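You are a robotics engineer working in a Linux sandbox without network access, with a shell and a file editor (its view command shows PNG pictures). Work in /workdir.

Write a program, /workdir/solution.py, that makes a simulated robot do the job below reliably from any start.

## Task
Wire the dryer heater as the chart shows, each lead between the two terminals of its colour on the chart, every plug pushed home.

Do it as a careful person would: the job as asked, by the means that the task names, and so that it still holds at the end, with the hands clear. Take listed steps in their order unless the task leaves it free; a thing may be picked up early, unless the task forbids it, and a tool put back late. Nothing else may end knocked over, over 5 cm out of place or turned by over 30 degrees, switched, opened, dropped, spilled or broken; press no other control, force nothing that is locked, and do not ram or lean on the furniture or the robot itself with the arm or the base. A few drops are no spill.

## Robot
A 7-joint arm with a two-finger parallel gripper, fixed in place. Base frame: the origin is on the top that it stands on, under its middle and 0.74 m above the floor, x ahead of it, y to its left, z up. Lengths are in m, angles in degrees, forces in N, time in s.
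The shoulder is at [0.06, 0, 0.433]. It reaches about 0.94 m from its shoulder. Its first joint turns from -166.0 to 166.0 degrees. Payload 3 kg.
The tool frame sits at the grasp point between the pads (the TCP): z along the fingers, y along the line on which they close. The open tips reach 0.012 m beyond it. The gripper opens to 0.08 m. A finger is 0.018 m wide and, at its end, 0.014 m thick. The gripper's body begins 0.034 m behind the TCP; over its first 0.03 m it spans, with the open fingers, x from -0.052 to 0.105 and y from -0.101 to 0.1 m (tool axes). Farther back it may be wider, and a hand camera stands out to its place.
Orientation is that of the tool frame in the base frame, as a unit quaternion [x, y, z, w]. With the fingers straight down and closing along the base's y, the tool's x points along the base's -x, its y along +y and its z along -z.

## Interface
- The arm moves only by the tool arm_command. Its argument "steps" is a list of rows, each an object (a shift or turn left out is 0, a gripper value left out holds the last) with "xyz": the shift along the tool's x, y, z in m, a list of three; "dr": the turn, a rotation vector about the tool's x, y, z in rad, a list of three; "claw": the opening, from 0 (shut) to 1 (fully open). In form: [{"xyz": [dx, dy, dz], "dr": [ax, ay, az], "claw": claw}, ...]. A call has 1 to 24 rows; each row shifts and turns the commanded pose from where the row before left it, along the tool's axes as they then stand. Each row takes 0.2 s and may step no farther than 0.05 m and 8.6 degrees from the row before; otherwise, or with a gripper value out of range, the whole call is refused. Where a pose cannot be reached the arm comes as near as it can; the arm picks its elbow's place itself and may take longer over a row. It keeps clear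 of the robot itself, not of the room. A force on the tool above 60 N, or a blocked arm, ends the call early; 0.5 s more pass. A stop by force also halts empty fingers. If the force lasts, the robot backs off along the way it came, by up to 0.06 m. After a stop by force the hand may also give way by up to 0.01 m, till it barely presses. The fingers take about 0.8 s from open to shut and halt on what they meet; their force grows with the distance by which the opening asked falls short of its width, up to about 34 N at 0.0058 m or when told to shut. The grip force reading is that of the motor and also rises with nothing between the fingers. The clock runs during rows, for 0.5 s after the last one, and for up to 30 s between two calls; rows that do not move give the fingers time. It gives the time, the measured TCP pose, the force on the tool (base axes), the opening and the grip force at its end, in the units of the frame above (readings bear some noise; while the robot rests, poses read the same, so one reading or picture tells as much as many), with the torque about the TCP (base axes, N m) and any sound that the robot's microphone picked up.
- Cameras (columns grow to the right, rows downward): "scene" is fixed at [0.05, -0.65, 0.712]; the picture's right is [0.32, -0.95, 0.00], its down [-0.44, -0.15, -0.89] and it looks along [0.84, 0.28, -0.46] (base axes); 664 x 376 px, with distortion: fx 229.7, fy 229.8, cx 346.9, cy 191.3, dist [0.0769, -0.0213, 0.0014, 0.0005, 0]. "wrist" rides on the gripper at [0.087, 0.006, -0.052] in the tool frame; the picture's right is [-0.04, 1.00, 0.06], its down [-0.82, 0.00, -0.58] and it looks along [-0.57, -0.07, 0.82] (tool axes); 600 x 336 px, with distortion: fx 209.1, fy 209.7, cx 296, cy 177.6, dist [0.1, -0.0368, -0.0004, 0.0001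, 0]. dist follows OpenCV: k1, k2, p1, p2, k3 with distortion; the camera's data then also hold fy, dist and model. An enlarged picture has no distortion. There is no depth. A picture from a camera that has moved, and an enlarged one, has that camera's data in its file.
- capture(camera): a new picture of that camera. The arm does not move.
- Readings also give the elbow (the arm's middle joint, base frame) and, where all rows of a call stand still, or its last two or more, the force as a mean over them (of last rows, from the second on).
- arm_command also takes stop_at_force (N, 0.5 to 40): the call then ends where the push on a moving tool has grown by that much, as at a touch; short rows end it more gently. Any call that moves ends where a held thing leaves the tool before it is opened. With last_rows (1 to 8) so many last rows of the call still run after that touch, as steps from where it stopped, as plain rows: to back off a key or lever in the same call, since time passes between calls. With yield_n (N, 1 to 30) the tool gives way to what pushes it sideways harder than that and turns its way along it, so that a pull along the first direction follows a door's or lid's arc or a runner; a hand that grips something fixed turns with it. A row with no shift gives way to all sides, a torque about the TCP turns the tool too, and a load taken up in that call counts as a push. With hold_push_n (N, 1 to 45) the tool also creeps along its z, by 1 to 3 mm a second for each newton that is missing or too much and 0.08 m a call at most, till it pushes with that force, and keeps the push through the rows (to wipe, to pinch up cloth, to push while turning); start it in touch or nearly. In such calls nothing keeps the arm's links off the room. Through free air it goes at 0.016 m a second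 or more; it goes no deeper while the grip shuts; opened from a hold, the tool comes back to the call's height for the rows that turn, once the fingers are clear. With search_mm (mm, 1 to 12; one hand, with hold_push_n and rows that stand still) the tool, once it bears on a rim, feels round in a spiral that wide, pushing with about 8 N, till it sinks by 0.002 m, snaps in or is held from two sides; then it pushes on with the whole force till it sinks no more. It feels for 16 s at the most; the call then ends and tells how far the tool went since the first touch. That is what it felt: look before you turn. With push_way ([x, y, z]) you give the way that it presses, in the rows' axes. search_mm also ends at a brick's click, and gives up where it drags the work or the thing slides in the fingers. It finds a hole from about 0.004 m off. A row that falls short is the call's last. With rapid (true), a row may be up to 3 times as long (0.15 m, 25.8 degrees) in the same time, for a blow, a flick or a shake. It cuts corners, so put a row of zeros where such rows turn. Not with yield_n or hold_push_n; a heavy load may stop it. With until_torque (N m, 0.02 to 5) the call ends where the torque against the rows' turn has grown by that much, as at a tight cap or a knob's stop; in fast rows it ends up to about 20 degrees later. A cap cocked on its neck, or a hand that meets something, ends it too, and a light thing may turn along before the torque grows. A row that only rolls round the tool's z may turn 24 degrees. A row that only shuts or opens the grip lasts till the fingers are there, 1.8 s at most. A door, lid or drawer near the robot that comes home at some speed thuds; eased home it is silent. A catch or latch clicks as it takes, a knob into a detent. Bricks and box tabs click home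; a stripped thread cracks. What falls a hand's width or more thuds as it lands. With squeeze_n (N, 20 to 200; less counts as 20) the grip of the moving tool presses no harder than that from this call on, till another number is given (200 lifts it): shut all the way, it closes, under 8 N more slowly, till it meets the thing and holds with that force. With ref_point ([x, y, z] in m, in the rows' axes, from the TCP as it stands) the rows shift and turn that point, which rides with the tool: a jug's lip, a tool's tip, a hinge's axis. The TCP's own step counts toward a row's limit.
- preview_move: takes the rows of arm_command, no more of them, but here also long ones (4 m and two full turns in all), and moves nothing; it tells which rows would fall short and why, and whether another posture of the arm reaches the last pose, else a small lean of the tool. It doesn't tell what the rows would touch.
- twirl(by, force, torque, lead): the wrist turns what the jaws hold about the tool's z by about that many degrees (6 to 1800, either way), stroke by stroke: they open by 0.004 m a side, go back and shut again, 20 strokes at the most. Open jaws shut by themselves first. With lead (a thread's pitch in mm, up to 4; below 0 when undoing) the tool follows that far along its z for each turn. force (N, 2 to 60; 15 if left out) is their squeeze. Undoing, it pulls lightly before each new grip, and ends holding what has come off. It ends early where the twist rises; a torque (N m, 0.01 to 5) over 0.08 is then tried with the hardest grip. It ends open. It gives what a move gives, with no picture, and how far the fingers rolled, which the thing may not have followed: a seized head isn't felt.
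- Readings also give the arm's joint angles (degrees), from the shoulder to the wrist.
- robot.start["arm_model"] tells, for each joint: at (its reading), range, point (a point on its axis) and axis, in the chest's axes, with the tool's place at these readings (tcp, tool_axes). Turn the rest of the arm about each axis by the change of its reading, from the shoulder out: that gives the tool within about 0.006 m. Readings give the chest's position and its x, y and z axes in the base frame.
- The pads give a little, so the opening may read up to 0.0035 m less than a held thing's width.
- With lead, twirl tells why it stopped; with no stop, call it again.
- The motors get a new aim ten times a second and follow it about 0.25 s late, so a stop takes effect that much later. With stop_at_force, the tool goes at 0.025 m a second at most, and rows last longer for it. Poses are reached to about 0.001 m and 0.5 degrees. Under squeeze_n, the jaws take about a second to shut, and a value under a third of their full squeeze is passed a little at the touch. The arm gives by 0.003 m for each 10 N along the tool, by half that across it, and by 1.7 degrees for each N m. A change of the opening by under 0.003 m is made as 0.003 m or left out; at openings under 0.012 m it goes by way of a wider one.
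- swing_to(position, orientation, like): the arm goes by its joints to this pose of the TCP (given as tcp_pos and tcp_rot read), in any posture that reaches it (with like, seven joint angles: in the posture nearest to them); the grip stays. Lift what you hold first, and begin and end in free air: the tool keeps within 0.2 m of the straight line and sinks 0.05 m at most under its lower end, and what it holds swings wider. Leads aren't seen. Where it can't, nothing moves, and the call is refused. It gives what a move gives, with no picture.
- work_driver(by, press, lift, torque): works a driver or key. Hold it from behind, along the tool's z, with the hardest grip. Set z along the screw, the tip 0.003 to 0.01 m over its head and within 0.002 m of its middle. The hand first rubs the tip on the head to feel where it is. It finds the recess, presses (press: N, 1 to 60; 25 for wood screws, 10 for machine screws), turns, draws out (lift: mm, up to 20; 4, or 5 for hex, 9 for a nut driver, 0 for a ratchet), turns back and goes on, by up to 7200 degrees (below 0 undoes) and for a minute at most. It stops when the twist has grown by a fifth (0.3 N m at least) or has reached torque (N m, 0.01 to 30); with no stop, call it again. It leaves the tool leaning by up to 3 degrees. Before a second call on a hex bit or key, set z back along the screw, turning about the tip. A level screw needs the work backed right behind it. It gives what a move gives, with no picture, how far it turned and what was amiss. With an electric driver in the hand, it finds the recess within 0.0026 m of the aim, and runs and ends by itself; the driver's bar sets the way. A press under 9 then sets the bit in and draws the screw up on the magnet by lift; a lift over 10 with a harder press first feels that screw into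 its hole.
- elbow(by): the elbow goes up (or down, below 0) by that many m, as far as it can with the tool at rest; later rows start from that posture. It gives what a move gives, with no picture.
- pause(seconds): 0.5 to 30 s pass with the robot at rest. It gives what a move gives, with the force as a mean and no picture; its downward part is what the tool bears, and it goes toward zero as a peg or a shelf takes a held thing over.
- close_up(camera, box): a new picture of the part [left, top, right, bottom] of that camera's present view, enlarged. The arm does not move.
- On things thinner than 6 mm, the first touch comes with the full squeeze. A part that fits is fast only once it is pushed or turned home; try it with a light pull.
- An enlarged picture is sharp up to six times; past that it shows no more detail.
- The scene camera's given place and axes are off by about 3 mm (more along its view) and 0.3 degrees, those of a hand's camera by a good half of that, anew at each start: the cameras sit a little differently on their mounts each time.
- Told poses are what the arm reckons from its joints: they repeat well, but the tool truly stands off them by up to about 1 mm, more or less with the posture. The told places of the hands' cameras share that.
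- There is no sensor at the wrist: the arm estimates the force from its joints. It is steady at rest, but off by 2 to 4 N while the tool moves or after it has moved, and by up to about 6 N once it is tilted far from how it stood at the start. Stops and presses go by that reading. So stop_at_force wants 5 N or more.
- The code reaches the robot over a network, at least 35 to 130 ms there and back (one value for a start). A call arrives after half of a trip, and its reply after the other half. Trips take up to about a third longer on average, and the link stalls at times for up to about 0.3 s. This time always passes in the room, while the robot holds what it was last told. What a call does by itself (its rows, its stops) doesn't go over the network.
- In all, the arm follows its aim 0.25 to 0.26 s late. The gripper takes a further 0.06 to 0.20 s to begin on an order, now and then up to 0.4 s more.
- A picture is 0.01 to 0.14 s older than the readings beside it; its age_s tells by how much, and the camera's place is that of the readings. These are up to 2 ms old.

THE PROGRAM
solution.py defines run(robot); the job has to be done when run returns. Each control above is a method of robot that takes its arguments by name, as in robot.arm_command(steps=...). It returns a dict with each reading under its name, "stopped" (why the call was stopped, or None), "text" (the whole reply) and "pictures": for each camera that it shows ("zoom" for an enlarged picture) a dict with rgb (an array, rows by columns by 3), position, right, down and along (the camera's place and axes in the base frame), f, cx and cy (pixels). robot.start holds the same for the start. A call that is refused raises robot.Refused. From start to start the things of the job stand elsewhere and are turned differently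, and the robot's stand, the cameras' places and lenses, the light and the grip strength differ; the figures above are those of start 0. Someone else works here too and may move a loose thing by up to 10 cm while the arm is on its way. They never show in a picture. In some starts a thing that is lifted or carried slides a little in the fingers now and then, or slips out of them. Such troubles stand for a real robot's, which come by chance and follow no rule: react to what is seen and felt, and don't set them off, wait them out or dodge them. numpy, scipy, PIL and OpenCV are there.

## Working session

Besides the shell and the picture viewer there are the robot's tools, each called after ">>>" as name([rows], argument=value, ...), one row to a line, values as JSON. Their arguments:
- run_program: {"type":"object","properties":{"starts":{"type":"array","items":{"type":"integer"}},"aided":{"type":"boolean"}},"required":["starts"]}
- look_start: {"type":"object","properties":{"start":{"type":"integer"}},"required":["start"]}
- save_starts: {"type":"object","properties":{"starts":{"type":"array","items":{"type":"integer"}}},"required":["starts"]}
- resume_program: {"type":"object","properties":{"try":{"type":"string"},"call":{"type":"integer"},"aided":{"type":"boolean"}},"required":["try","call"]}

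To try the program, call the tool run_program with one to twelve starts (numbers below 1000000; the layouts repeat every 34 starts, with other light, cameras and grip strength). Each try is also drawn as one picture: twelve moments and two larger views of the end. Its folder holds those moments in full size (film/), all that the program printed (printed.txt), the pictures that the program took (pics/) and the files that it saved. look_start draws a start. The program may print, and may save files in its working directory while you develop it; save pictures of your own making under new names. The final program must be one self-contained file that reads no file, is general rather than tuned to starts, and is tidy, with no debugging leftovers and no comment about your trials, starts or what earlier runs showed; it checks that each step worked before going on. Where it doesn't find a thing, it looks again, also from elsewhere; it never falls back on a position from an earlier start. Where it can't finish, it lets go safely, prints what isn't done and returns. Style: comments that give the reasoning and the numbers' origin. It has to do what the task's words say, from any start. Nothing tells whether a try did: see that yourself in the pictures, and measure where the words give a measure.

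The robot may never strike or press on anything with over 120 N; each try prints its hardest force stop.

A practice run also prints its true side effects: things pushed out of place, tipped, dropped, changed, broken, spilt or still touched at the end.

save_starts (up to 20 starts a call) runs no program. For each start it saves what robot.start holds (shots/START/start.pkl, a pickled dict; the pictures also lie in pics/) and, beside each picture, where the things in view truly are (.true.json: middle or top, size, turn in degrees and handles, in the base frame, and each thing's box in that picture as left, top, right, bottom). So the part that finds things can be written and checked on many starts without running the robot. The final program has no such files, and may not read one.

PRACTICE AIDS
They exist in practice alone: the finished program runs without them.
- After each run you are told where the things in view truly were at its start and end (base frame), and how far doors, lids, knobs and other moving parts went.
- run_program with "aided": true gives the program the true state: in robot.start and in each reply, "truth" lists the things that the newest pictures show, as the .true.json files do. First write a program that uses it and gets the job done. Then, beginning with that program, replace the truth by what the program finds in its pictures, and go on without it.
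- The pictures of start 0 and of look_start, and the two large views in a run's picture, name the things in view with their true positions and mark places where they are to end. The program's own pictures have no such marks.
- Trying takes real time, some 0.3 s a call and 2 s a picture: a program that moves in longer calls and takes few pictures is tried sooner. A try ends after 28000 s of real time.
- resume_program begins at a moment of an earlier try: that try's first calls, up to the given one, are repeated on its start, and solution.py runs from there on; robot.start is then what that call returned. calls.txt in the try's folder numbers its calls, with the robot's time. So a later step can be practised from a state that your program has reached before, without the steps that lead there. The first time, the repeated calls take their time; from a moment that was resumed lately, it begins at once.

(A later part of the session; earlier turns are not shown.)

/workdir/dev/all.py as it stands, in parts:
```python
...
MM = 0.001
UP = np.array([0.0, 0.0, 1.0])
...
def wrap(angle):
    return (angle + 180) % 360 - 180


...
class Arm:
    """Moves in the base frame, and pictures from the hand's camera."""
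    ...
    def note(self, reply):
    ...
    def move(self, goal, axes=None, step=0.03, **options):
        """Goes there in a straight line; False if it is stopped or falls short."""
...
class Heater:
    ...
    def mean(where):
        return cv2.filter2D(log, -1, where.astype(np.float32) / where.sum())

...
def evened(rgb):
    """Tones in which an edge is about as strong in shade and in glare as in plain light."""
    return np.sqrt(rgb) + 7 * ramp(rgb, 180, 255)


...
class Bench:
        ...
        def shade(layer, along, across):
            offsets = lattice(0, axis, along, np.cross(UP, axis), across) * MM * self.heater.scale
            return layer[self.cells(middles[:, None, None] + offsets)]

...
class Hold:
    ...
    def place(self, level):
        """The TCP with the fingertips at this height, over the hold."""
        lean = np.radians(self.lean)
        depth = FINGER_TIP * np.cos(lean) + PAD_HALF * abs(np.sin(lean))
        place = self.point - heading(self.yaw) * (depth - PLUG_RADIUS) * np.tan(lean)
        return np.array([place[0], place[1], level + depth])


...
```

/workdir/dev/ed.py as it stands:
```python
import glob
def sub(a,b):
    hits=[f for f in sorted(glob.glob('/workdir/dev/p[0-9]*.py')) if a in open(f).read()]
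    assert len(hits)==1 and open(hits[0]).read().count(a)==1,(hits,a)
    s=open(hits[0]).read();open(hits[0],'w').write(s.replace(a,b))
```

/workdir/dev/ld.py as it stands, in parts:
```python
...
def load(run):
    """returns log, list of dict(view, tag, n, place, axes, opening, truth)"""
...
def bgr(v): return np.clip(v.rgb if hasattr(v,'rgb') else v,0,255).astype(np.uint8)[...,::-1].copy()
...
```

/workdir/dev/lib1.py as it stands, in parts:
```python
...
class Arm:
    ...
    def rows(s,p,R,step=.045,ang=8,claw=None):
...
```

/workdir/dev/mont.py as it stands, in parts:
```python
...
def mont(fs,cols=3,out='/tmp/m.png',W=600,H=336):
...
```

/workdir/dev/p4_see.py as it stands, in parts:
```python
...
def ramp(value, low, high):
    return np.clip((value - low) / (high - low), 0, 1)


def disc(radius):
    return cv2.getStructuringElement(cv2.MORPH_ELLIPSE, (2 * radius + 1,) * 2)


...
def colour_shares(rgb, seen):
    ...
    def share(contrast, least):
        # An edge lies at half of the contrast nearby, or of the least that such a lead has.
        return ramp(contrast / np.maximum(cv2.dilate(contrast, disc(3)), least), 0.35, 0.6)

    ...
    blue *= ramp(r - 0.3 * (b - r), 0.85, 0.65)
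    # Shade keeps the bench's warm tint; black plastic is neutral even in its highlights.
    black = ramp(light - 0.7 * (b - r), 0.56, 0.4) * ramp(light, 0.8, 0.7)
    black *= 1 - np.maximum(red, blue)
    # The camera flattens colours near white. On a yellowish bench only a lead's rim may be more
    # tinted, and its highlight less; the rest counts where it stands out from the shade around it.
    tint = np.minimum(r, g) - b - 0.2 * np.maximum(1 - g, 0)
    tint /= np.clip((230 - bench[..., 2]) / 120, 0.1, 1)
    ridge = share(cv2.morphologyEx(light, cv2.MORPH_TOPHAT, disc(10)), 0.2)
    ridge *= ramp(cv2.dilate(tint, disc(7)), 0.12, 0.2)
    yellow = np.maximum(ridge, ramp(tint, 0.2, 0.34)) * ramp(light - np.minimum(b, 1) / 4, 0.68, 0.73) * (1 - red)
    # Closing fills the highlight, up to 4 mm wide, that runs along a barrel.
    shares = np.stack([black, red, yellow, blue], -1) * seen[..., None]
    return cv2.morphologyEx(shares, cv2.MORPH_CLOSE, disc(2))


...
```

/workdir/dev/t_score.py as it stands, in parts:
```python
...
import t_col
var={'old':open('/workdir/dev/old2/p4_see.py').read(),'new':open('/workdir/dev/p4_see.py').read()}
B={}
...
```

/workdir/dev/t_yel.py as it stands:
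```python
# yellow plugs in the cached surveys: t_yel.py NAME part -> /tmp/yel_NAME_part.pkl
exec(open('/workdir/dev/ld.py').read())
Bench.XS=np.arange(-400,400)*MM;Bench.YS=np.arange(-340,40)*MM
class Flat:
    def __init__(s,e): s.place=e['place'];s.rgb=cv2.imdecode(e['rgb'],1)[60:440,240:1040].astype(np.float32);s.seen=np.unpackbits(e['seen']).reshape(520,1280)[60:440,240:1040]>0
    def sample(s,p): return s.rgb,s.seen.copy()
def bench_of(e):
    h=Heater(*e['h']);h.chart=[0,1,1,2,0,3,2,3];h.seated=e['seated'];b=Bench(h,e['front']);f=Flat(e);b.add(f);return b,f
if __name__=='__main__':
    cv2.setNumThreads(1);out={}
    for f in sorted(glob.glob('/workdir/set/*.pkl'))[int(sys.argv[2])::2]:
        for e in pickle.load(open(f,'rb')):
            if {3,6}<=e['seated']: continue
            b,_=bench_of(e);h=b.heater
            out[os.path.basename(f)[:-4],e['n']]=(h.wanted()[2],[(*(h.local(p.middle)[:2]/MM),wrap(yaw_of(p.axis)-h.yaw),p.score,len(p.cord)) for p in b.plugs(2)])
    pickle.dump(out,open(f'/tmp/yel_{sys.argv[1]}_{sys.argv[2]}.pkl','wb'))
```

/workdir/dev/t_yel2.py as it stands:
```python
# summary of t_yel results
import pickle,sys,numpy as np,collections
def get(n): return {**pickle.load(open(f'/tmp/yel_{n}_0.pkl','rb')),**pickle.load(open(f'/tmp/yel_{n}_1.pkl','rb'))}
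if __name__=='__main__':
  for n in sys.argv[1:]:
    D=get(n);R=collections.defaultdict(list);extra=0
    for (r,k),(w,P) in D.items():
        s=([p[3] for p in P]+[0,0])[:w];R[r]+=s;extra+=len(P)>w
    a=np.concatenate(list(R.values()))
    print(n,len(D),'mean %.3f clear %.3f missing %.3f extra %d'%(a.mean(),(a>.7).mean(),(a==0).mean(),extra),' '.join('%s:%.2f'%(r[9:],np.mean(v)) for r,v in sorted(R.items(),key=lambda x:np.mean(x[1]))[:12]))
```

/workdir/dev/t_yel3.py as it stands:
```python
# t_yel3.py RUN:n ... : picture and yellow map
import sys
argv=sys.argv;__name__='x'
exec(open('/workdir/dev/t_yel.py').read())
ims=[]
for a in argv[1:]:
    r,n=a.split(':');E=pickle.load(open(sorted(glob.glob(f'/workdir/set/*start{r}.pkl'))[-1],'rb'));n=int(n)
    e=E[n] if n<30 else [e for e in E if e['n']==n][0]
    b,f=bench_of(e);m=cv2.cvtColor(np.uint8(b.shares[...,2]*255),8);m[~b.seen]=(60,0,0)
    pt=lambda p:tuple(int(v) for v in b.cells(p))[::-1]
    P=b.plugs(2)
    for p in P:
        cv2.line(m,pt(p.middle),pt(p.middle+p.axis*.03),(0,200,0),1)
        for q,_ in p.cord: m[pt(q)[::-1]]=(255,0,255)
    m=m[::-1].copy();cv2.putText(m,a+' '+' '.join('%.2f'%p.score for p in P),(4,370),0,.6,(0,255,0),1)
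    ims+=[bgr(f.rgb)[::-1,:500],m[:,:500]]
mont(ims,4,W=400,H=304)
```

View /tmp/m.png

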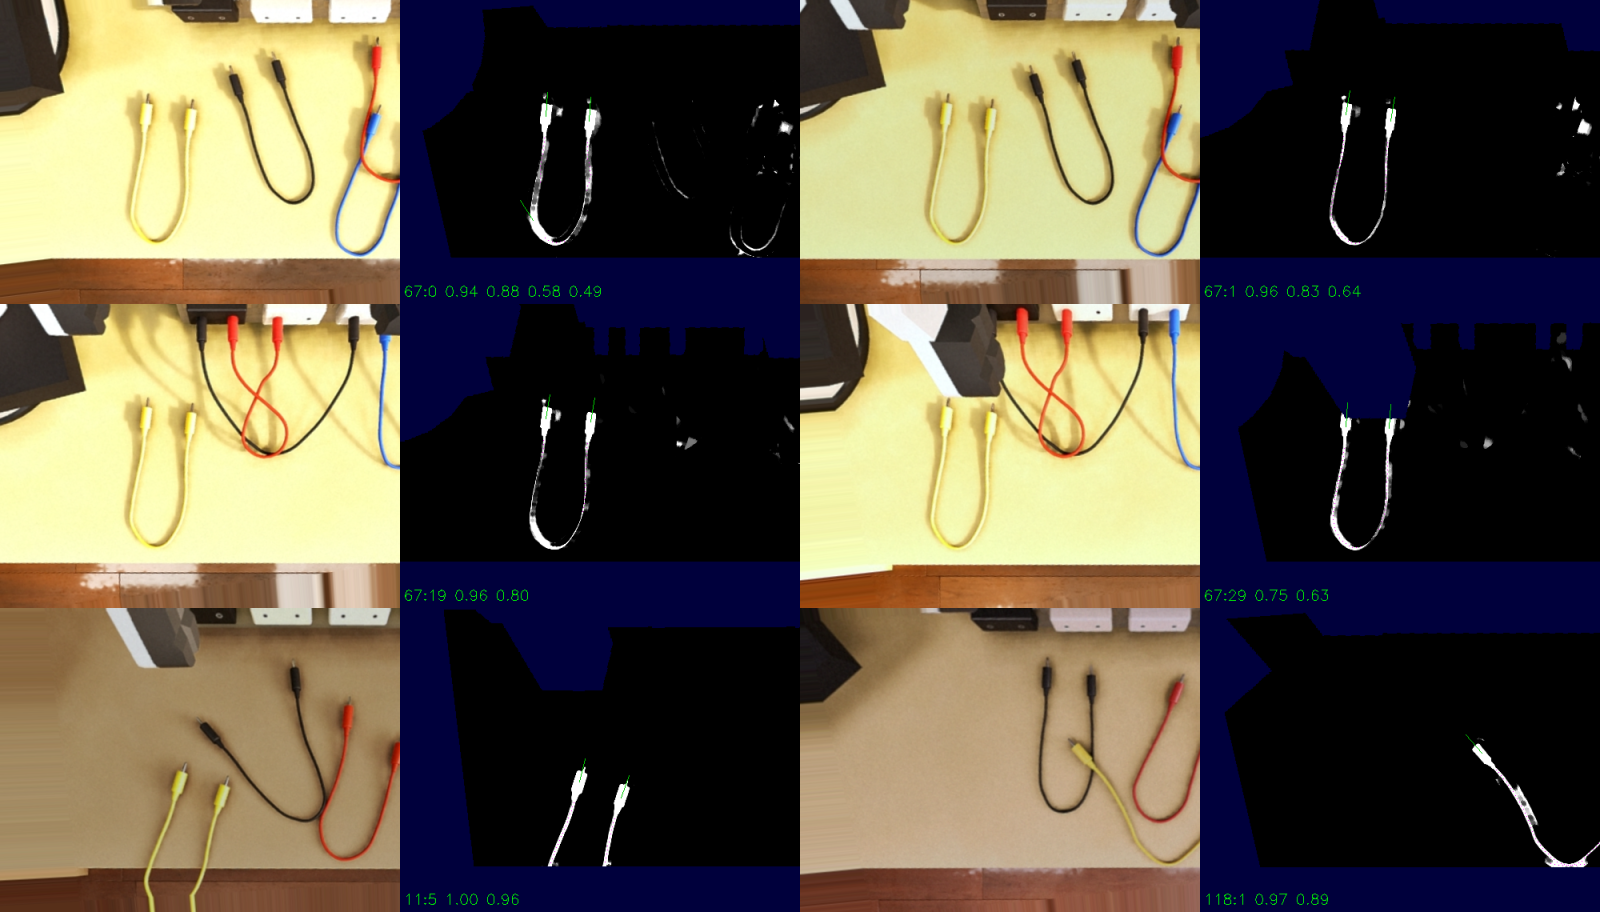

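```bash
cd /workdir/dev; python3 - <<'EOF'
from ed import sub
s=open('p4_see.py').read()
a=s.index("    ridge = share(cv2");b=s.index("    # Closing fills the highlight")
sub(s[a:b],'''    rim = np.maximum(cv2.dilate(tint, disc(4)),
                     cv2.dilate(tint, disc(9)) * ramp(b - light, 0.04, 0.12))
    ridge = share(cv2.morphologyEx(light, cv2.MORPH_TOPHAT, disc(10)), 0.24) * ramp(rim, 0.12, 0.2)
    yellow = np.maximum(ridge, ramp(tint, 0.2, 0.34)) * (1 - red)
    yellow *= ramp(light - np.minimum(b, 1) / 4, 0.68, 0.73)
''')
EOF
cat > t_yel4.py <<'EOF'
# tiles where the best plugs of two results differ: t_yel4.py old new
import sys
argv=sys.argv;__name__='x'
exec(open('/workdir/dev/t_yel.py').read());from t_yel2 import get
A,B=get(argv[1]),get(argv[2]);T=[];last={}
for key,(w,P) in sorted(B.items()):
    for tag,X,Y in (('+',P[:w],A[key][1][:w]),('-',A[key][1][:w],P[:w])):
        for p in X:
            if not any(np.hypot(p[0]-q[0],p[1]-q[1])<8 and abs(wrap(p[2]-q[2]))<30 for q in Y):
                k=(key[0],tag,round(p[0]/15),round(p[1]/15))
                if k not in last and (tag=='+' or p[3]>.7): T.append((key,tag,p))
                last[k]=1
print(len(T));ims=[];C={}
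for (r,n),tag,p in T[:72]:
    if r not in C: C={r:pickle.load(open(f'/workdir/set/{r}.pkl','rb'))}
    f=Flat([e for e in C[r] if e['n']==n][0]);im=cv2.copyMakeBorder(bgr(f.rgb),40,40,40,40,0)
    x,y=int(p[0])+400,int(p[1])+340;t=cv2.resize(im[y:y+80,x:x+80],(132,132),interpolation=cv2.INTER_CUBIC)
    d=np.array([-np.sin(np.radians(p[2])),np.cos(np.radians(p[2]))]);cv2.circle(t,(66,66),2,(255,0,255),-1);cv2.circle(t,tuple(int(v) for v in 66+d*48),2,(0,160,0),-1)
    t=t[::-1].copy();cv2.putText(t,f'{tag}{r[9:]}:{n} {p[3]:.2f}',(1,10),0,.4,(0,0,0),1);ims.append(t)
mont(ims,12,W=132,H=132)
EOF
export OMP_NUM_THREADS=1 OPENBLAS_NUM_THREADS=1; python3 t_yel.py b 0 & python3 t_yel.py b 1; wait; python3 t_yel2.py b; python3 t_yel4.py old b
```

```text
b 596 mean 0.894 clear 0.908 missing 0.046 extra 113 65:0.29 133:0.36 31:0.61 67:0.79 20:0.84 118:0.84 11:0.91 111:0.92 108:0.92 26:0.93 82:0.93 4:0.94
21
```

View /tmp/m.png

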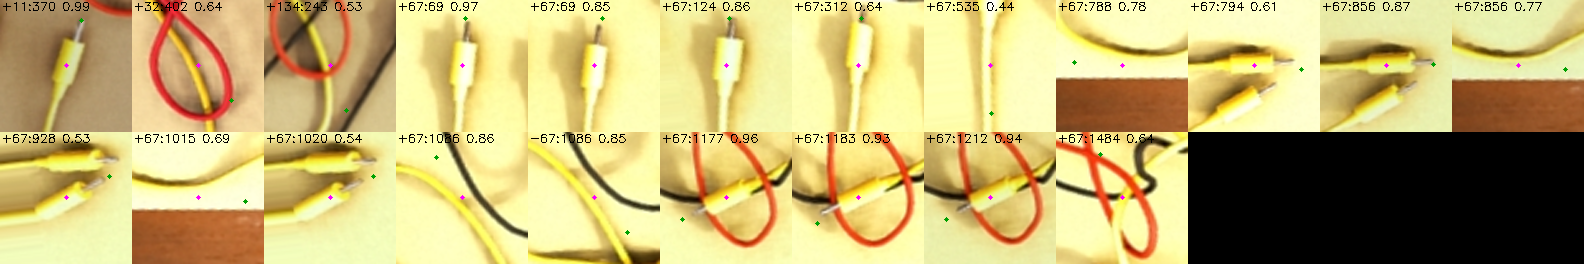

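```bash
cd /workdir/dev; cat > /tmp/k.py <<'EOF'
import sys
argv=sys.argv;__name__='x'
exec(open('/workdir/dev/t_yel.py').read());from t_yel2 import get
B=get('b');C={};rows=[]
for (r,n),(w,P) in sorted(B.items()):
    if r not in C: C={r:pickle.load(open(f'/workdir/set/{r}.pkl','rb'))}
    f=Flat([e for e in C[r] if e['n']==n][0])
    ev=evened(f.rgb)
    dark=cv2.morphologyEx(ev[...,0],cv2.MORPH_BLACKHAT,disc(3))
    for k,p in enumerate(P):
        d=np.array([-np.sin(np.radians(p[2])),np.cos(np.radians(p[2]))]);s=np.array([d[1],-d[0]])
        q=np.array(p[:2])+[400,340]+np.array([16,19,22])[:,None,None]*d+np.arange(-3,4)[:,None]*s
        x,y=np.clip(np.rint(q).astype(int),0,[799,379]).transpose(2,0,1)
        rows.append((r[9:],n,k<w,p[3],dark[y,x].max(1).mean(),f.seen[y,x].mean()))
a=np.array([r[2:] for r in rows],float)
t=(a[:,0]>0)&(a[:,1]>.85)&(a[:,3]>.9)
print('true',t.sum(),np.percentile(a[t,2],[0,.5,1,3,10,50]))
print('extra',(a[:,0]==0).sum(),np.percentile(a[a[:,0]==0,2],[10,30,50,70,90]))
print([(r[0],r[1],round(r[3],2),round(float(r[4]),1)) for r in rows if r[2] and r[4]<1.2 and r[5]>.9])
print([(r[0],r[1],round(r[3],2),round(float(r[4]),1)) for r in rows if not r[2] and r[3]>.65])
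EOF
python3 /tmp/k.py | sed 's/np.float64//g; s/[(),]//g' | tr -d "'"
```

```text
true 924 [0.17 0.44 0.55 0.71 1.01 1.99]
extra 175 [0.21 0.38 0.79 1.91 4.05]
[14 50 np.float320.95 1.0 14 87 np.float320.94 0.6 14 120 np.float320.95 0.7 14 165 np.float320.95 0.8 14 227 np.float320.95 0.8 14 275 np.float320.95 0.8 14 315 np.float320.94 1.0 14 349 np.float321.0 1.0 40 413 np.float320.98 0.9 10 49 np.float320.94 1.1 10 83 np.float320.96 1.2 10 125 np.float321.0 0.6 10 125 np.float321.0 0.7 10 163 np.float321.0 0.6 10 204 np.float320.99 0.7 10 244 np.float320.97 1.0 10 244 np.float320.97 1.0 10 288 np.float320.98 1.1 10 319 np.float320.99 0.8 10 369 np.float321.0 1.2 10 369 np.float321.0 0.8 10 406 np.float321.0 0.7 10 406 np.float321.0 0.7 10 456 np.float321.0 0.7 10 456 np.float320.98 0.5 10 496 np.float320.99 0.9 11 48 np.float321.0 1.2 11 88 np.float320.95 0.8 11 228 np.float321.0 1.0 11 228 np.float320.98 1.1 11 270 np.float320.95 1.1 11 370 np.float320.98 0.6 11 468 np.float321.0 1.2 11 512 np.float321.0 0.9 13 48 np.float320.97 1.0 13 80 np.float320.97 1.2 13 80 np.float320.96 1.0 13 159 np.float320.96 1.1 16 47 np.float320.94 0.8 16 86 np.float321.0 0.9 3 124 np.float321.0 0.9 3 124 np.float320.96 0.9 3 157 np.float321.0 1.1 3 157 np.float320.96 0.7 3 191 np.float321.0 1.1 3 191 np.float320.97 1.0 3 270 np.float320.98 1.1 3 309 np.float320.96 0.9 3 351 np.float320.98 1.1 3 384 np.float321.0 1.1 3 384 np.float320.95 1.2 3 427 np.float321.0 1.1 3 427 np.float320.97 0.8 3 465 np.float320.96 1.1 3 509 np.float320.96 0.8 3 545 np.float320.97 0.9 4 157 np.float320.98 0.9 4 209 np.float320.98 1.0 4 325 np.float320.97 0.8 4 381 np.float320.94 1.1 4 381 np.float320.79 0.6 8 400 np.float321.0 0.9 20 102 np.float320.45 1.1 20 333 np.float320.95 1.1 22 137 np.float320.96 0.9 22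 252 np.float321.0 1.2 22 252 np.float320.99 1.1 25 86 np.float320.95 0.9 25 165 np.float320.95 1.0 25 285 np.float320.96 0.8 26 321 np.float320.98 1.1 26 397 np.float320.98 1.0 27 292 np.float321.0 0.9 29 47 np.float321.0 1.0 31 47 np.float320.71 0.0 31 131 np.float320.95 1.0 31 175 np.float321.0 1.0 32 402 np.float320.64 1.0 111 51 np.float320.89 0.6 111 97 np.float320.92 0.9 111 145 np.float320.92 0.9 111 145 np.float320.86 0.8 111 218 np.float320.88 0.5 111 258 np.float320.93 0.8 111 258 np.float320.89 1.2 111 314 np.float320.98 0.9 111 451 np.float320.99 0.6 116 392 np.float320.92 1.2 116 534 np.float320.96 0.8 116 619 np.float320.92 1.2 118 48 np.float320.97 0.9 118 174 np.float321.0 1.0 118 251 np.float320.88 0.6 118 294 np.float320.91 1.2 119 293 np.float320.91 1.0 126 59 np.float320.93 1.0 126 105 np.float320.95 0.8 126 105 np.float320.93 0.5 126 162 np.float320.94 0.6 126 162 np.float320.92 0.5 126 198 np.float320.96 1.0 126 198 np.float320.93 0.4 126 254 np.float320.95 1.0 126 254 np.float320.92 0.6 126 293 np.float320.98 0.5 130 99 np.float320.92 0.9 130 104 np.float320.99 0.8 130 104 np.float320.99 1.0 130 191 np.float320.96 1.1 130 191 np.float320.93 1.1 130 277 np.float321.0 1.1 130 310 np.float320.96 0.9 133 51 np.float320.71 0.4 133 90 np.float320.7 0.7 133 131 np.float320.71 1.1 133 147 np.float320.72 1.2 133 189 np.float320.68 0.6 133 242 np.float320.69 0.5 133 254 np.float320.71 0.4 133 282 np.float320.69 0.8 133 329 np.float320.7 0.9 133 365 np.float320.73 0.6 133 411 np.float320.7 1.0 133 450 np.float320.7 1.1 133 494 np.float320.68 0.7 133 541 np.float320.73 0.4 133 572 np.float320.67 0.6 133 616 np.float320.69 0.5 133 660 np.float320.7 1.2 133 708 np.float320.98 1.0 133 708 np.float320.95 0.8 134 238 np.float320.93 1.1 134 243 np.float320.53 0.5 134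 580 np.float320.99 1.2 134 643 np.float320.98 1.2 135 98 np.float320.95 0.7 135 147 np.float320.95 1.2 135 147 np.float320.94 0.9 135 179 np.float320.95 1.0 135 224 np.float320.96 1.1 135 224 np.float320.95 1.0 135 258 np.float320.95 1.0 135 306 np.float320.96 1.2 135 306 np.float320.94 0.7 135 334 np.float320.96 1.0 135 334 np.float320.95 0.7 135 366 np.float320.95 1.0 135 366 np.float320.94 0.8 135 406 np.float320.96 1.1 135 406 np.float320.95 1.0 135 443 np.float320.95 1.1 135 541 np.float320.97 1.2 37 80 np.float321.0 1.0 37 122 np.float321.0 1.1 37 193 np.float321.0 1.1 48 211 np.float320.95 0.9 48 211 np.float320.93 0.6 48 304 np.float320.93 0.5 48 318 np.float320.93 1.0 48 351 np.float320.91 1.0 48 395 np.float320.96 0.6 48 446 np.float320.93 1.0 48 488 np.float320.91 1.0 48 591 np.float321.0 1.1 50 176 np.float320.99 1.2 50 215 np.float321.0 0.7 65 499 np.float321.0 1.1 67 271 np.float320.64 0.1 67 408 np.float320.47 0.2 67 582 np.float320.58 0.2 67 788 np.float320.78 0.1 67 813 np.float320.8 0.5 67 856 np.float320.77 0.4 67 861 np.float320.63 0.8 67 861 np.float320.56 0.2 67 880 np.float320.9 0.4 67 923 np.float320.9 0.2 67 947 np.float320.8 0.2 67 947 np.float320.65 0.0 67 952 np.float320.63 1.1 67 972 np.float320.82 0.5 67 1015 np.float320.83 0.3 67 1015 np.float320.69 0.2 67 1037 np.float320.86 0.2 67 1037 np.float320.79 0.2 67 1042 np.float320.57 0.8 67 1086 np.float320.86 0.2 77 252 np.float320.96 1.1 77 305 np.float320.91 1.0 82 589 np.float320.92 1.1]
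[32 97 np.float320.69 2.8 32 139 np.float320.7 3.7 32 182 np.float320.65 3.2 32 224 np.float320.7 5.7 48 304 np.float320.69 0.2 48 318 np.float320.74 0.1 67 176 np.float320.69 0.8 67 601 np.float320.68 0.7 67 672 np.float320.67 3.6 67 788 np.float320.75 0.2 67 880 np.float320.65 0.3 67 1037 np.float320.77 6.7 67 1086 np.float320.85 0.8]
```

```bash
cd /workdir/dev; python3 - <<'EOF'
from ed import sub
sub('''    r, g, b = np.moveaxis((rgb + 10) / (bench + 10), -1, 0)
''','''    r, g, b = np.moveaxis(np.where(seen[..., None], (rgb + 10) / (bench + 10), 1), -1, 0)
''')
sub('''        shape = barrel * (2 + boot + cord) / 4 - 0.3 * flanks - 0.5 * front - 0.15 * beyond_pin
''','''        pin = ramp(shade(self.edges, (16, 19, 22), range(-3, 4)).max(1).mean(1), 0, 0.5)
        shape = barrel * (2 + boot + cord) / 4 - 0.3 * flanks - 0.5 * front - 0.15 * beyond_pin
''')
sub("return shape * coloured * (0.3 + 0.7 * sides)","return shape * coloured * (0.3 + 0.7 * sides) * (0.7 + 0.3 * pin)")
EOF
export OMP_NUM_THREADS=1 OPENBLAS_NUM_THREADS=1; python3 t_yel.py c 0 & python3 t_yel.py c 1; wait; python3 t_yel2.py c; python3 t_yel4.py old c; cp /tmp/m.png /tmp/m1.png; python3 t_yel3.py 67:788 67:880 67:1086 67:535 67:271 67:1037; python3 -c "
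import cv2,numpy as np
a,b=cv2.imread('/tmp/m1.png'),cv2.imread('/tmp/m.png');cv2.imwrite('/tmp/m.png',np.vstack([cv2.copyMakeBorder(a,0,0,0,b.shape[1]-a.shape[1],0),b]))"
```

```text
c 596 mean 0.883 clear 0.894 missing 0.058 extra 92 65:0.10 133:0.36 31:0.61 67:0.74 118:0.84 20:0.84 11:0.91 111:0.92 108:0.92 26:0.93 82:0.93 4:0.94
19
```

View /tmp/m.png

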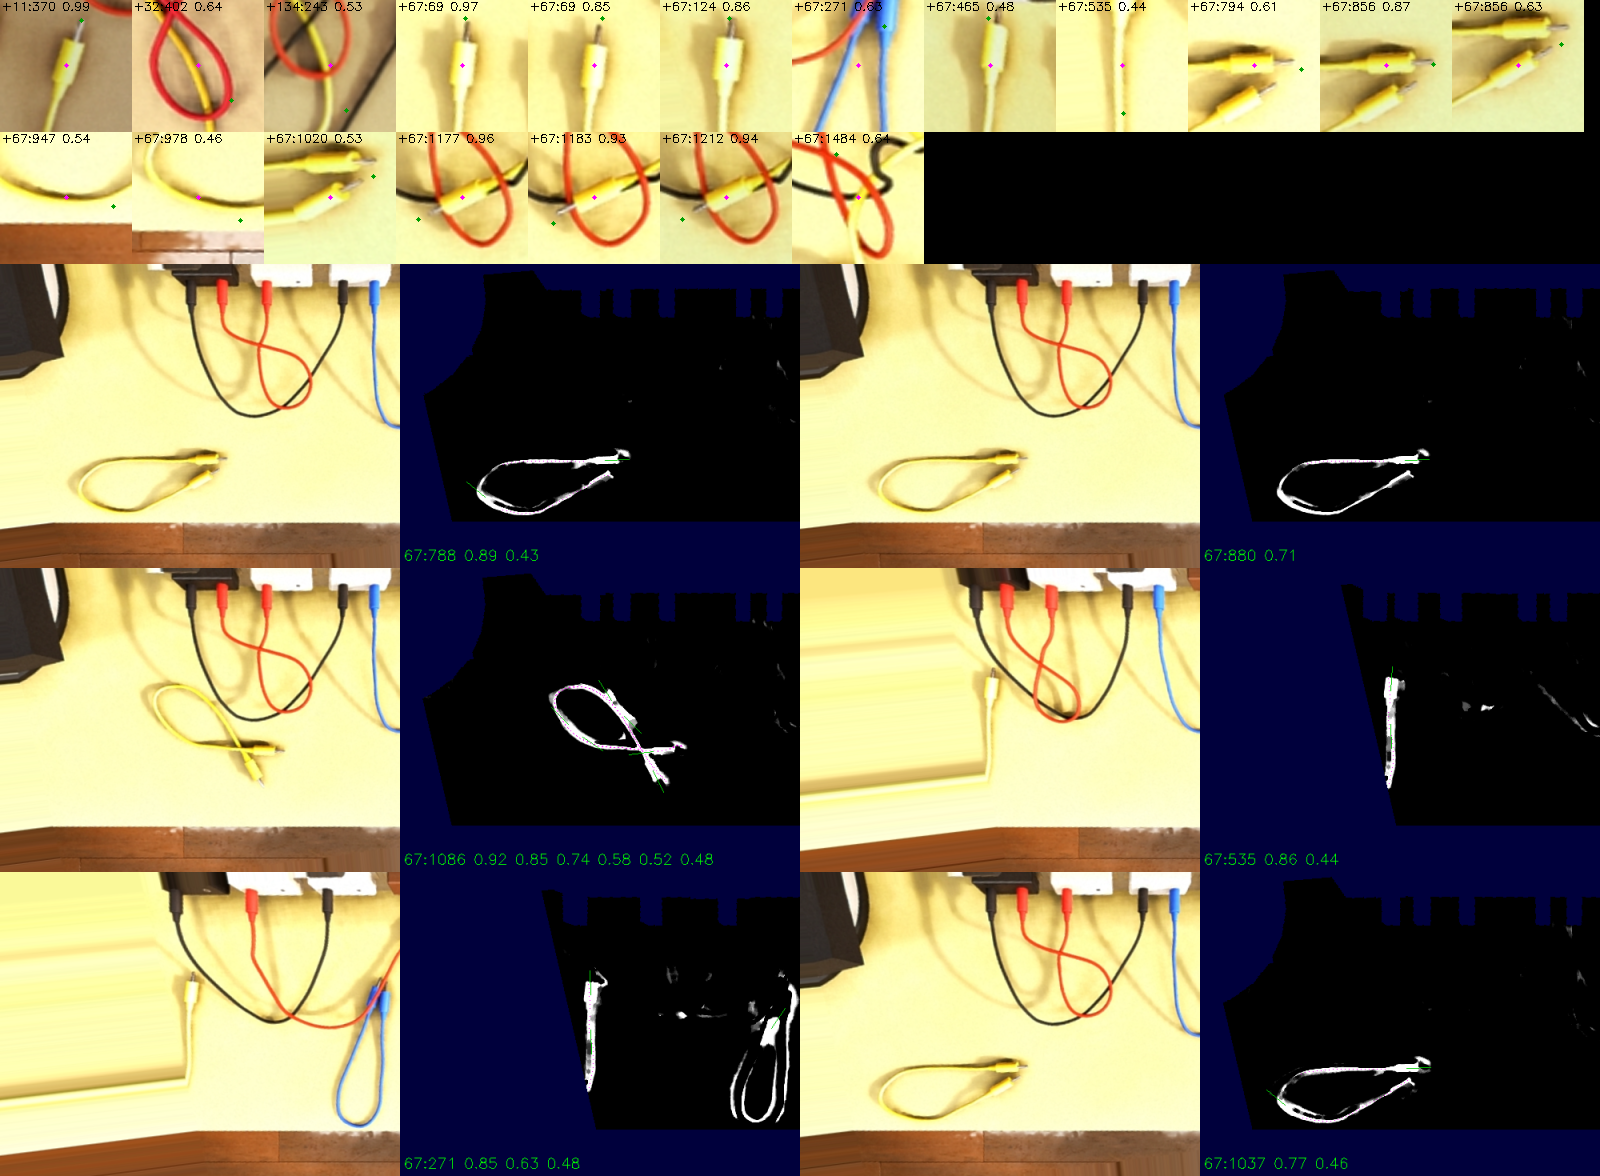

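```bash
cd /workdir/dev; python3 - <<'EOF'
from ed import sub
sub('''        pin = ramp(shade(self.edges, (16, 19, 22), range(-3, 4)).max(1).mean(1), 0, 0.5)
''','''        pin = shade(self.edges + ~self.seen, (16, 19, 22), range(-3, 4)).max(1).mean(1)
''')
sub("(0.7 + 0.3 * pin)","(0.7 + 0.3 * ramp(pin, 0, 0.5))")
EOF
sed -n '/^def colour_shares/,/^def read_chart/p' p4_see.py; cd ..; grep -n " 2006.6 s\| 2000.4 s" runs/038_start67/calls.txt; cat > /tmp/exp.py <<'EOF'


def run(robot):
    arm = Arm.__new__(Arm); arm.robot = robot; arm.heard = set(); arm.note(robot.start)
    p0 = arm.place.copy()
    def say(t): print(t, ((arm.place - p0) / MM).round(), arm.force, arm.opening, arm.heard or '', (arm.stopped or '')[:30])
    robot.capture(camera='wrist')
    for f in (12, 12, 20, 30):
        ok = arm.move(p0 + UP * 0.09, stop_at_force=f); say(f)
        if ok: break
    robot.capture(camera='wrist')
EOF
dev/mk /tmp/exp.py
```

```text
def colour_shares(rgb, seen):
    """How far (0 to 1) each millimetre cell of a flat map has each of the COLOURS."""
    # The bench's colour is the median over 52 mm, and ratios to it cancel light and colour cast.
    # What is not in sight is chequered black and white, which leaves a median as it is.
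    chequer = 255 * (np.indices(seen.shape) // 4).sum(0) % 510
    small = np.where(seen[..., None], rgb, chequer[..., None])[2::4, 2::4].astype(np.uint8)
    bench = cv2.resize(cv2.medianBlur(small, 13), seen.shape[::-1]).astype(np.float32)
    r, g, b = np.moveaxis(np.where(seen[..., None], (rgb + 10) / (bench + 10), 1), -1, 0)
    light = (r + g) / 2

    def share(contrast, least):
        # An edge lies at half of the contrast nearby, or of the least that such a lead has.
        return ramp(contrast / np.maximum(cv2.dilate(contrast, disc(3)), least), 0.35, 0.6)

    red = share(r - g, 0.45) * ramp(g / r, 0.8, 0.7)
    blue = np.maximum(share(b - r, 0.7), ramp(b / r, 2.0, 2.5))
    blue *= ramp(r - 0.3 * (b - r), 0.85, 0.65)
    # Shade keeps the bench's warm tint; black plastic is neutral even in its highlights.
    black = ramp(light - 0.7 * (b - r), 0.56, 0.4) * ramp(light, 0.8, 0.7)
    black *= 1 - np.maximum(red, blue)
    # The camera flattens colours near white. On a yellowish bench only a lead's rim may be more
    # tinted, and its highlight less; the rest counts where it stands out from the shade around it.
    tint = np.minimum(r, g) - b - 0.2 * np.maximum(1 - g, 0)
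    tint /= np.clip((230 - bench[..., 2]) / 120, 0.1, 1)
    rim = np.maximum(cv2.dilate(tint, disc(4)),
                     cv2.dilate(tint, disc(9)) * ramp(b - light, 0.04, 0.12))
    ridge = share(cv2.morphologyEx(light, cv2.MORPH_TOPHAT, disc(10)), 0.24) * ramp(rim, 0.12, 0.2)
    yellow = np.maximum(ridge, ramp(tint, 0.2, 0.34)) * (1 - red)
    yellow *= ramp(light - np.minimum(b, 1) / 4, 0.68, 0.73)
    # Closing fills the highlight, up to 4 mm wide, that runs along a barrel.
    shares = np.stack([black, red, yellow, blue], -1) * seen[..., None]
    return cv2.morphologyEx(shares, cv2.MORPH_CLOSE, disc(2))


def read_chart(view, heater):
1556:1556 2000.4 s arm_command
1557:1557 2006.6 s arm_command
```

>>> resume_program(try="038_start67", call=1557)

```text
start 67: the program ran to its end; ended at 2028 s after 4 calls; force stops 1, the hardest at 72 N; side effects: none; picture: runs/039_start67/film.png
truly, at the start (base frame, m): yellow lead middle [0.175, -0.253, -0.007]; yellow plug middle [0.185, -0.151, -0.004], turned -21.0 degrees; yellow plug middle [0.237, -0.172, -0.004], turned -21.0 degrees; black lead middle [0.337, -0.241, -0.007]; black plug middle [0.302, -0.144, -0.004], turned 4.0 degrees; black plug middle [0.358, -0.14, -0.004], turned 4.0 degrees; red lead middle [0.479, -0.255, -0.005]; red plug middle [0.482, -0.155, -0.004], turned -17.0 degrees; red plug middle [0.535, -0.171, -0.004], turned -17.0 degrees; blue lead middle [0.426, -0.332, -0.007]; blue plug middle [0.458, -0.234, -0.004], turned -34.0 degrees; blue plug middle [0.504, -0.265, -0.004], turned -34.0 degrees
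truly, at the end (base frame, m): yellow lead middle [0.081, -0.279, -0.007]; yellow plug middle [0.179, -0.275, -0.004], turned -102.0 degrees; yellow plug middle [0.175, -0.29, -0.004], turned -79.0 degrees; black lead middle [0.356, -0.188, 0.037]; black plug middle [0.277, -0.081, 0.034], turned -14.0 degrees; black plug middle [0.444, -0.123, 0.034], turned -14.0 degrees; red lead middle [0.432, -0.323, -0.004]; red plug middle [0.315, -0.302, -0.004], turned 39.0 degrees; red plug middle [0.506, -0.194, -0.004], turned -35.0 degrees; blue lead middle [0.411, -0.238, 0.004]; blue plug middle [0.476, -0.135, 0.034], turned -16.0 degrees; blue plug middle [0.501, -0.27, -0.004], turned -74.0 degrees; wiring chart middle [0.599, 0.128, 0.127], turned -6.0 degrees
12 [-2.  1.  4.] [-0.7 -0.4 -0.1] 0.02  stopped in row 1: the force on
12 [ 0.  0. 90.] [-0.4  1.1 -1.4] 0.02  
real 4 cpu 1
```

```bash
cd /workdir; ls runs/039_start67/pics; cat dev/ty | head -5; for s in 48 82 66 65 62 38 77; do dev/ty runs/038_start$s; done | sed 's/stopped in row .: the force on the tool changed by//g' | cut -c1-220
```

```text
1631_wrist.json
1631_wrist.png
1634_wrist.json
1634_wrist.png
#!/bin/bash
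# only the rounds in which something was amiss
/workdir/dev/tx "$@" | sed -E 's/ ENTER ([1-8]) \[[^]]*\] SEARCH \[[^]]*\] it sank and PUSH/ E\1 srch/; s/ CORD [-0-9. ]*/ C /; s/ [a-z]{3}[1-8]\/[0-9]+v?//g' | grep -E '^==|FAILED|HELD|SNAG|EARLY|set\(\)|!|SEARCH|GUESS|pop|PRESS' | cut -c1-220
== 038_start48
 @211 red [-84 -159] s20 l-4 c-2.61 cl0.20 z17.3 y-76 p-31.3 0.50 B 0 -4 0.0 B 10 0 0.03 T9.9 -8.7 G10.9 E3 srch 19.0 45N set() PUSH 2.6 5N set() PRESS 0.0062 g3:6.9 0.05 S |
 @304 red [26 -95] d77 l12 c-1.32 C B 0 12 2.57 FAILED S |
== 038_start82
 @392 red [-16 -149] c-2.04 cl0.03 z7.6 y-105 p-13.6 0.84 3 T-1.1 -9.2 G11.2 ENTER 3 [-0.2 4.3 -0.2] PUSH 13.9 19N snap SNAG 0 SNAG 0.1 S |
 @539 blue [-34 -58] d70 s140 l-35 c2.38 GUESS C FAILED S S |
 @569 blue [-96 -58] d50 s140 l-35 c4.87 cl2.97 GUESS C FAILED S S |
 @596 blue [-44 -68] d90 s140 l-35 c3.50 GUESS C B 140 -35 0.0 T41.2 -8.4 G3.1 LAY [82 -154] -62 S |
== 038_start66
 @300 black [-73 -203] d57 c-1.07 C B 0 0 0.27 T19.5 -8.1 G2.5 LAY [165 -144] -29 HELD BACK  S |
== 038_start65
 @83 yellow [-279 -35] d77 s-20 l-35 c2.40 cl0.13 C FAILED S |
 @295 yellow [-278 -36] d77 s-20 l-35 c4.91 C FAILED S |
 @436 yellow [-273 -18] d57 s140 l-20 c5.24 SHORT FAILED S |
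== 038_start62
== 038_start38
 @505 black [96 -143] d117 c0.35 cl1.60 C B 0 0 3.32 FAILED S |
 @555 black [132 -64] l10 c0.95 cl4.76 z5.2 y13 p-1.4 0.59 B 0 10 1.59 T6.8 1.6 T2.1 -3.1 G10.5 HELD BACK  LAY [193 -150] -83 S |
== 038_start77
 @391 black [-114 -168] d127 l-20 c5.04 cl0.25 C B 0 -20 0.0 T2.6 -5.0 G0.0 FAILED S |
 @626 black [-92 -134] s-10 l10 c-0.68 cl2.26 z5.2 y82 p-2.7 0.84 B -10 0 1.0 T3.1 -2.2 G10.1 ENTER 1 [0.2 9.2 -0] PUSH 14.0 28N snap !672 stopped in row 2: the arm was blocked (arm near the robot' SNAG 0 |
```

```bash
cd /workdir; dev/rg 038_start77 660 682; python3 - <<'EOF'
import pickle
L=pickle.load(open('/workdir/runs/038_start77/log.pkl','rb'))
print([e['reply']['stopped'] for e in L if e.get('n')==672])
EOF
grep -l "was blocked" runs/0{24,25,29,30,38}_*/dbg.txt; dev/tx runs/038_start{48,82,66,62,38,77,65} | sed -E 's/ CORD [-0-9. ]*/ /; s/ B [-0-9. ]*//g; s/ T[-0-9. ]*G[0-9.]*//; s/ z[-0-9.]* y[-0-9]* p[-0-9. ]*//' | cut -c1-130
```

```text
#660 arm_c 3 945.9 [0.2924 0.114 0.0487] [-3.2 -15.3 10.1] 0.0101 [-33 42 31 154 -120 21 22]
push 9.7 15.2 [ 0. -0.1] set()
#661 arm_c 3 947.1 [0.2923 0.1141 0.0487] [-2.3 -19.6 1.1] 0.0101 [-33 42 31 154 -120 21 22]
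push 9.8 19.6 [-0.1 -0.1] set()
#662 arm_c 3 948.3 [0.2924 0.1142 0.0487] [-5.4 -30.2 3.4] 0.0101 [-33 42 31 154 -120 21 22]
push 9.9 30.1 [ 0. -0.1] set()
#663 arm_c 3 949.5 [0.2924 0.1143 0.0487] [-5.9 -39.0 1.5] 0.0101 [-33 41 31 154 -119 21 22]
push 10.0 38.9 [ 0. -0.1] set()
#664 arm_c 9 951.8 [0.2921 0.1183 0.0484] [-7.3 -27.8 -0.6] 0.0101 [-31 41 30 153 -120 21 24] snap
push 14.0 27.7 [-0.2 -0.4] {'snap'}
PUSH 14.0 28N {'snap'}
#665 arm_c 2 952.8 [0.2922 0.1182 0.0483] [-2.6 -3.7 -3.6] 0.0101 [-31 41 30 153 -120 20 24]
#666 arm_c 2 954.6 [0.2922 0.1182 0.0481] [-1.2 -0.2 -0.6] 0.0199 [-31 41 30 153 -121 20 24]
#667 arm_c 1 956.3 [0.2927 0.1189 0.0769] [0.0 -0.4 -0.7] 0.0199 [-31 34 31 157 -115 16 20]
#668 arm_c 2 957.9 [0.2928 0.1188 0.077] [-0.1 -0.6 -0.8] 0.08 [-31 34 31 157 -114 16 20]
#669 arm_c 2 960.2 [0.2926 0.1188 0.121] [0.7 -0.3 -1.5] 0.08 [-30 21 32 163 -99 8 8]
travel [0.4346 0.0444 0.3009] 91 [ 9. -13. 6. 154. -31. 49. -54.] 0.4
#670 swing 0 961.7 [0.3097 0.11 0.1433] [-0.9 1.0 0.0] 0.08 [-24 10 30 168 -69 6 -17]
#672 arm_c 2 963.5 [0.3184 0.1061 0.1535] [-0.8 0.3 -0.3] 0.08 [-19 5 29 171 -49 6 -32] stopped in row 2: the arm was blocked (arm near the robot's bo
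SNAG 0
travel [0.2922 0.1182 0.0759] 91 [ -9. 31. 15. 154. -124. 6. 36.] 1.8
#674 arm_c 1 965.0 [0.312 0.1099 0.1343] [0.2 0.5 -0.3] 0.08 [-12 12 18 166 -73 5 -13]
#676 arm_c 1 966.5 [0.306 0.1113 0.1146] [0.6 2.5 1.3] 0.08 [-5 19 10 161 -97 3 10]
#678 arm_c 2 968.8 [0.2916 0.1188 0.0767] [-0.8 -0.7 0.5] 0.08 [-11 30 16 154 -120 7 32]
#679 arm_c 2 971.1 [0.2911 0.1185 0.1202] [-0.4 0.3 -0.6] 0.08 [-3 18 8 162 -100 0 14]
travel [0.4346 0.0444 0.3009] 91 [ 9. -13. 6. 154. -31. 49. -54.] 0.4
#680 swing 0 972.9 [0.3095 0.1091 0.143] [1.1 0.2 -0.4] 0.08 [-8 8 15 170 -61 4 -22]
#682 arm_c 2 974.9 [0.3273 0.1001 0.1648] [-2.5 0.9 -0.8] 0.08 [-14 0 29 172 -30 9 -45]
["stopped in row 2: the arm was blocked (arm near the robot's body); the commanded pose is now the measured one"]
runs/025_start4/dbg.txt
runs/038_start67/dbg.txt
runs/038_start77/dbg.txt
== 038_start48
 @84 black [-135 -76] d37 c1.19 LAY [-250 -122] -3 S | red2/8
 @150 red [34 -74] d67 l12 c-1.40T-1.1 -10.7 G2.8 LAY [-133 -189] -69 S |
 @211 red [-84 -159] s20 l-4 c-2.61 cl0.20B 10 0 0.03 ENTER 3 [-0.4 1.1 0.2] SEARCH [-0.2 4.3 2.2] it sank and PUSH 19.0 45N set()
 @304 red [26 -95] d77 l12 c-1.32FAILED S |
 @318 red [-3 -74] d37 s-40 c-0.89T14.6 -9.0 G2.2 LAY [-239 -196] 107 S | red3/12
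 @395 blue [8 -161] c0.99ENTER 8 [0.8 -4.1 -0.1] SEARCH [0.2 13.4 1.4] it sank and PUSH 13.4 3N snap S |
 @446 blue [-2 -131] d77 c-1.58 LAY [121 -167] 100 S |
 @488 blue [54 -186] c-2.91ENTER 6 [0.1 1.1 0.1] SEARCH [-0.1 14.2 1] it sank and PUSH 14.2 1N snap S | yel4/7
 @559 yellow [-156 -178] d37 c-1.65 cl0.10T2.4 -1.2 LAY [-158 -131] 38 S | yel7/11
 @632 black [-78 -99] d67 s40 l-35 c3.97 cl0.09T8.2 -7.4 G2.8 LAY [23 -227] 15 S | bla1/13 bla5/12
 CHECK snap . . g3:3.3 0.78 . . . . . S END None 16 |
== 038_start82
 @52 black [-136 -70] d37 c1.19 LAY [-249 -115] 0 S | red2/18
 @123 red [21 -78] d77 l12 c-1.43T-1.2 -4.8 G2.9 LAY [-48 -179] -83 S |
 @183 red [-5 -173] d47 c-1.33 cl0.27T-1 -8.6 G3.4 LAY [49 -176] -131 S |
 @231 red [38 -184] d37 s200 c-1.12 cl0.13T-0.9 -8.5 G3.4 LAY [5 -143] 110 S |
 @265 red [4 -154] d47 c-1.03 cl0.27T-1.2 -8.8 G3.2 LAY [35 -183] -96 S |
 @311 red [22 -185] d47 s200 c-0.23 cl0.80T4 -7.6 G2.7 LAY [-40 -154] 110 S |
 @345 red [-36 -154] d97 c-0.75 LAY [-109 -163] -69 S |
 @392 red [-16 -149] c-2.04 cl0.03ENTER 3 [-0.2 4.3 -0.2] PUSH 13.9 19N snap SNAG 0 SNAG 0.1 S |
 @482 blue [-14 -139] s10 c0.96ENTER 8 [0 8.6 0] PUSH 13.0 15N snap S S |
 @539 blue [-34 -58] d70 s140 l-35 c2.38 GUESS FAILED S S |
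 @569 blue [-96 -58] d50 s140 l-35 c4.87 cl2.97 GUESS FAILED S S |
 @596 blue [-44 -68] d90 s140 l-35 c3.50 GUESST41.2 -8.4 G3.1 LAY [82 -154] -62 S | blu6/22 bla1/12v
 @742 black [-128 -113] d67 s-20 c-1.34T-1.1 -2.7 G2.7 LAY [-85 -176] -79 S | bla5/15 yel4/24 yel7/15
 CHECK snap . . g3:3.5 0.59 . . . . . S END None 19 |
== 038_start66 red3/15 red2/13 blu6/13 blu8/12
 @216 black [-123 -163] d97 c4.40 cl0.17 LAY [-190 -245] 24 S |
 @254 black [-219 -156] s-10 c4.02 cl0.53ENTER 5 [0.1 9 0.6] PUSH 13.4 11N snap S S |
 @300 black [-73 -203] d57 c-1.07T19.5 -8.1 G2.5 LAY [165 -144] -29 HELD BACK stopped in row 6: the force on the tool changed by S
 @339 black [23 -168] d57 c-1.41 LAY [158 -169] -35 S |
 @375 black [158 -126] d37 s180 l-20 c-0.65 cl0.31T19.8 -7.8 G2.0 LAY [150 -165] 100 S |
 @409 black [149 -152] d37 c-1.04 cl0.11T11.5 -8.1 G1.4 LAY [173 -183] -91 S |
 @455 black [133 -189] d107 c-0.65 LAY [124 -160] -39 S | bla1/15 yel7/16
 @603 yellow [34 -95] d57 s-20 l12 c-1.14 cl0.17T-1 -2.6 G2.5 LAY [37 -192] 106 S | yel4/12
 CHECK snap . . . . . . . . S END None 15 |
== 038_start62 red2/10 red3/10 bla5/13v
 @186 black [-22 -129] d67 c-1.65 LAY [-114 -165] 138 S |
 @229 black [-40 -174] d117 s180 c-1.04T-1 -8.6 G3.1 LAY [83 -154] 110 S |
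 @275 black [-23 -97] d87 s20 l12 c-0.98T3.9 -7.7 G2.8 LAY [119 -172] -72 S |
 @325 black [96 -95] s170 l10 c-1.38T2.3 -8.8 G10.9 LAY [148 -180] 81 S | bla1/11
 @424 blue [235 -160] d117 s-20 l12 c2.47T-1 -2.6 G2.8 LAY [-21 -220] -63 S |
 @472 blue [36 -195] d57 c2.14 LAY [166 -199] 9 S | blu6/13v blu8/11 yel4/17
 @655 yellow [-153 -106] d67 s-20 c-1.48 cl0.03T-1 -2.6 G2.8 LAY [-94 -186] 83 S | yel7/11
 CHECK snap . . . . . . . . S END None 15 |
== 038_start38 red2/11
 @92 red [66 -79] s20 l10 c-2.66T-1 -4.5 G10.5 ENTER 3 [-0.3 0.7 0.4] SEARCH [0.2 9.9 -1.2] it sank and PUSH 12.9 13N snap S | blu
 @264 yellow [-152 -104] d57 s-20 c-1.40 cl0.07T-0.7 -4.3 G2.7 LAY [-122 -171] 79 S S | yel7/11 bla5/19v
 @395 black [-20 -127] d77 c-1.57 LAY [-119 -154] 133 S |
 @433 black [-87 -116] d37 c-1.50 cl0.20 LAY [167 -158] -77 S S |
 @472 black [25 -145] d127 c-1.03 cl0.03 LAY [88 -154] -46 S |
 @505 black [96 -143] d117 c0.35 cl1.60FAILED S |
 @515 black [103 -138] d107 s180 l-20 c1.55 cl1.65T35.8 -9.8 G3.1 LAY [136 -117] 25 S |
 @555 black [132 -64] l10 c0.95 cl4.76T6.8 1.6 HELD BACK stopped in row 2: the force on the tool changed by LAY [193 -150] -83 S |
 CHECK snap . . . . . . . . S END None 15 |
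== 038_start77 red2/12 red3/8
 @141 blue [56 -180] d47 c1.26 LAY [103 -197] 6 S | blu8/14 blu6/11
 @254 yellow [-208 -136] d77 s40 l12 c5.79T-0.4 -2.0 G2.7 LAY [38 -231] 12 S | yel7/7 yel4/14
 @391 black [-114 -168] d127 l-20 c5.04 cl0.25T2.6 -5.0 G0.0 FAILED S |
 @430 black [-102 -180] d137 l-20 c4.95T-1 -2.6 G1.9 LAY [163 -261] -45 S |
 @467 black [99 -212] d87 c3.30 cl0.03 LAY [-97 -204] -6 S |
 @507 black [-54 -196] d57 c2.88 LAY [-104 -169] -3 S | bla5/11
 @583 black [-8 -161] d117 c-0.78 LAY [38 -183] 113 S |
 @626 black [-92 -134] s-10 l10 c-0.68 cl2.26T3.1 -2.2 G10.1 ENTER 1 [0.2 9.2 -0] PUSH 14.0 28N snap !672 stopped in row 2: the ar
 CHECK snap . . . . . . . . S END None 15 |
== 038_start65
 @48 red [96 -100] d37 c2.30 LAY [87 -196] 3 S |
 @83 yellow [-279 -35] d77 s-20 l-35 c2.40 cl0.13 FAILED S |
 @100 red [61 -58] s10 l10 c5.94T-1.2 -6.9 G10.1 ENTER 2 [0.4 1.2 -0.7] SEARCH [-0.6 13.9 0.6] it sank and PUSH 13.9 -1N snap S | 
 @182 blue [173 -74] d67 c2.84 LAY [91 -230] -6 S | blu6/6v blu8/6
 @295 yellow [-278 -36] d77 s-20 l-35 c4.91 FAILED S |
 @312 black [-63 -180] d117 c5.71 LAY [-74 -233] -66 S | bla5/5v bla1/6
 @436 yellow [-273 -18] d57 s140 l-20 c5.24 SHORT FAILED S |
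 @452 yellow [-279 -35] d77 s140 c5.90T-0.8 -2.4 G3.1 LAY [16 -239] -171 S | yel7/7 yel4/12
 CHECK snap . . . . . . . . S END None 15 |
```

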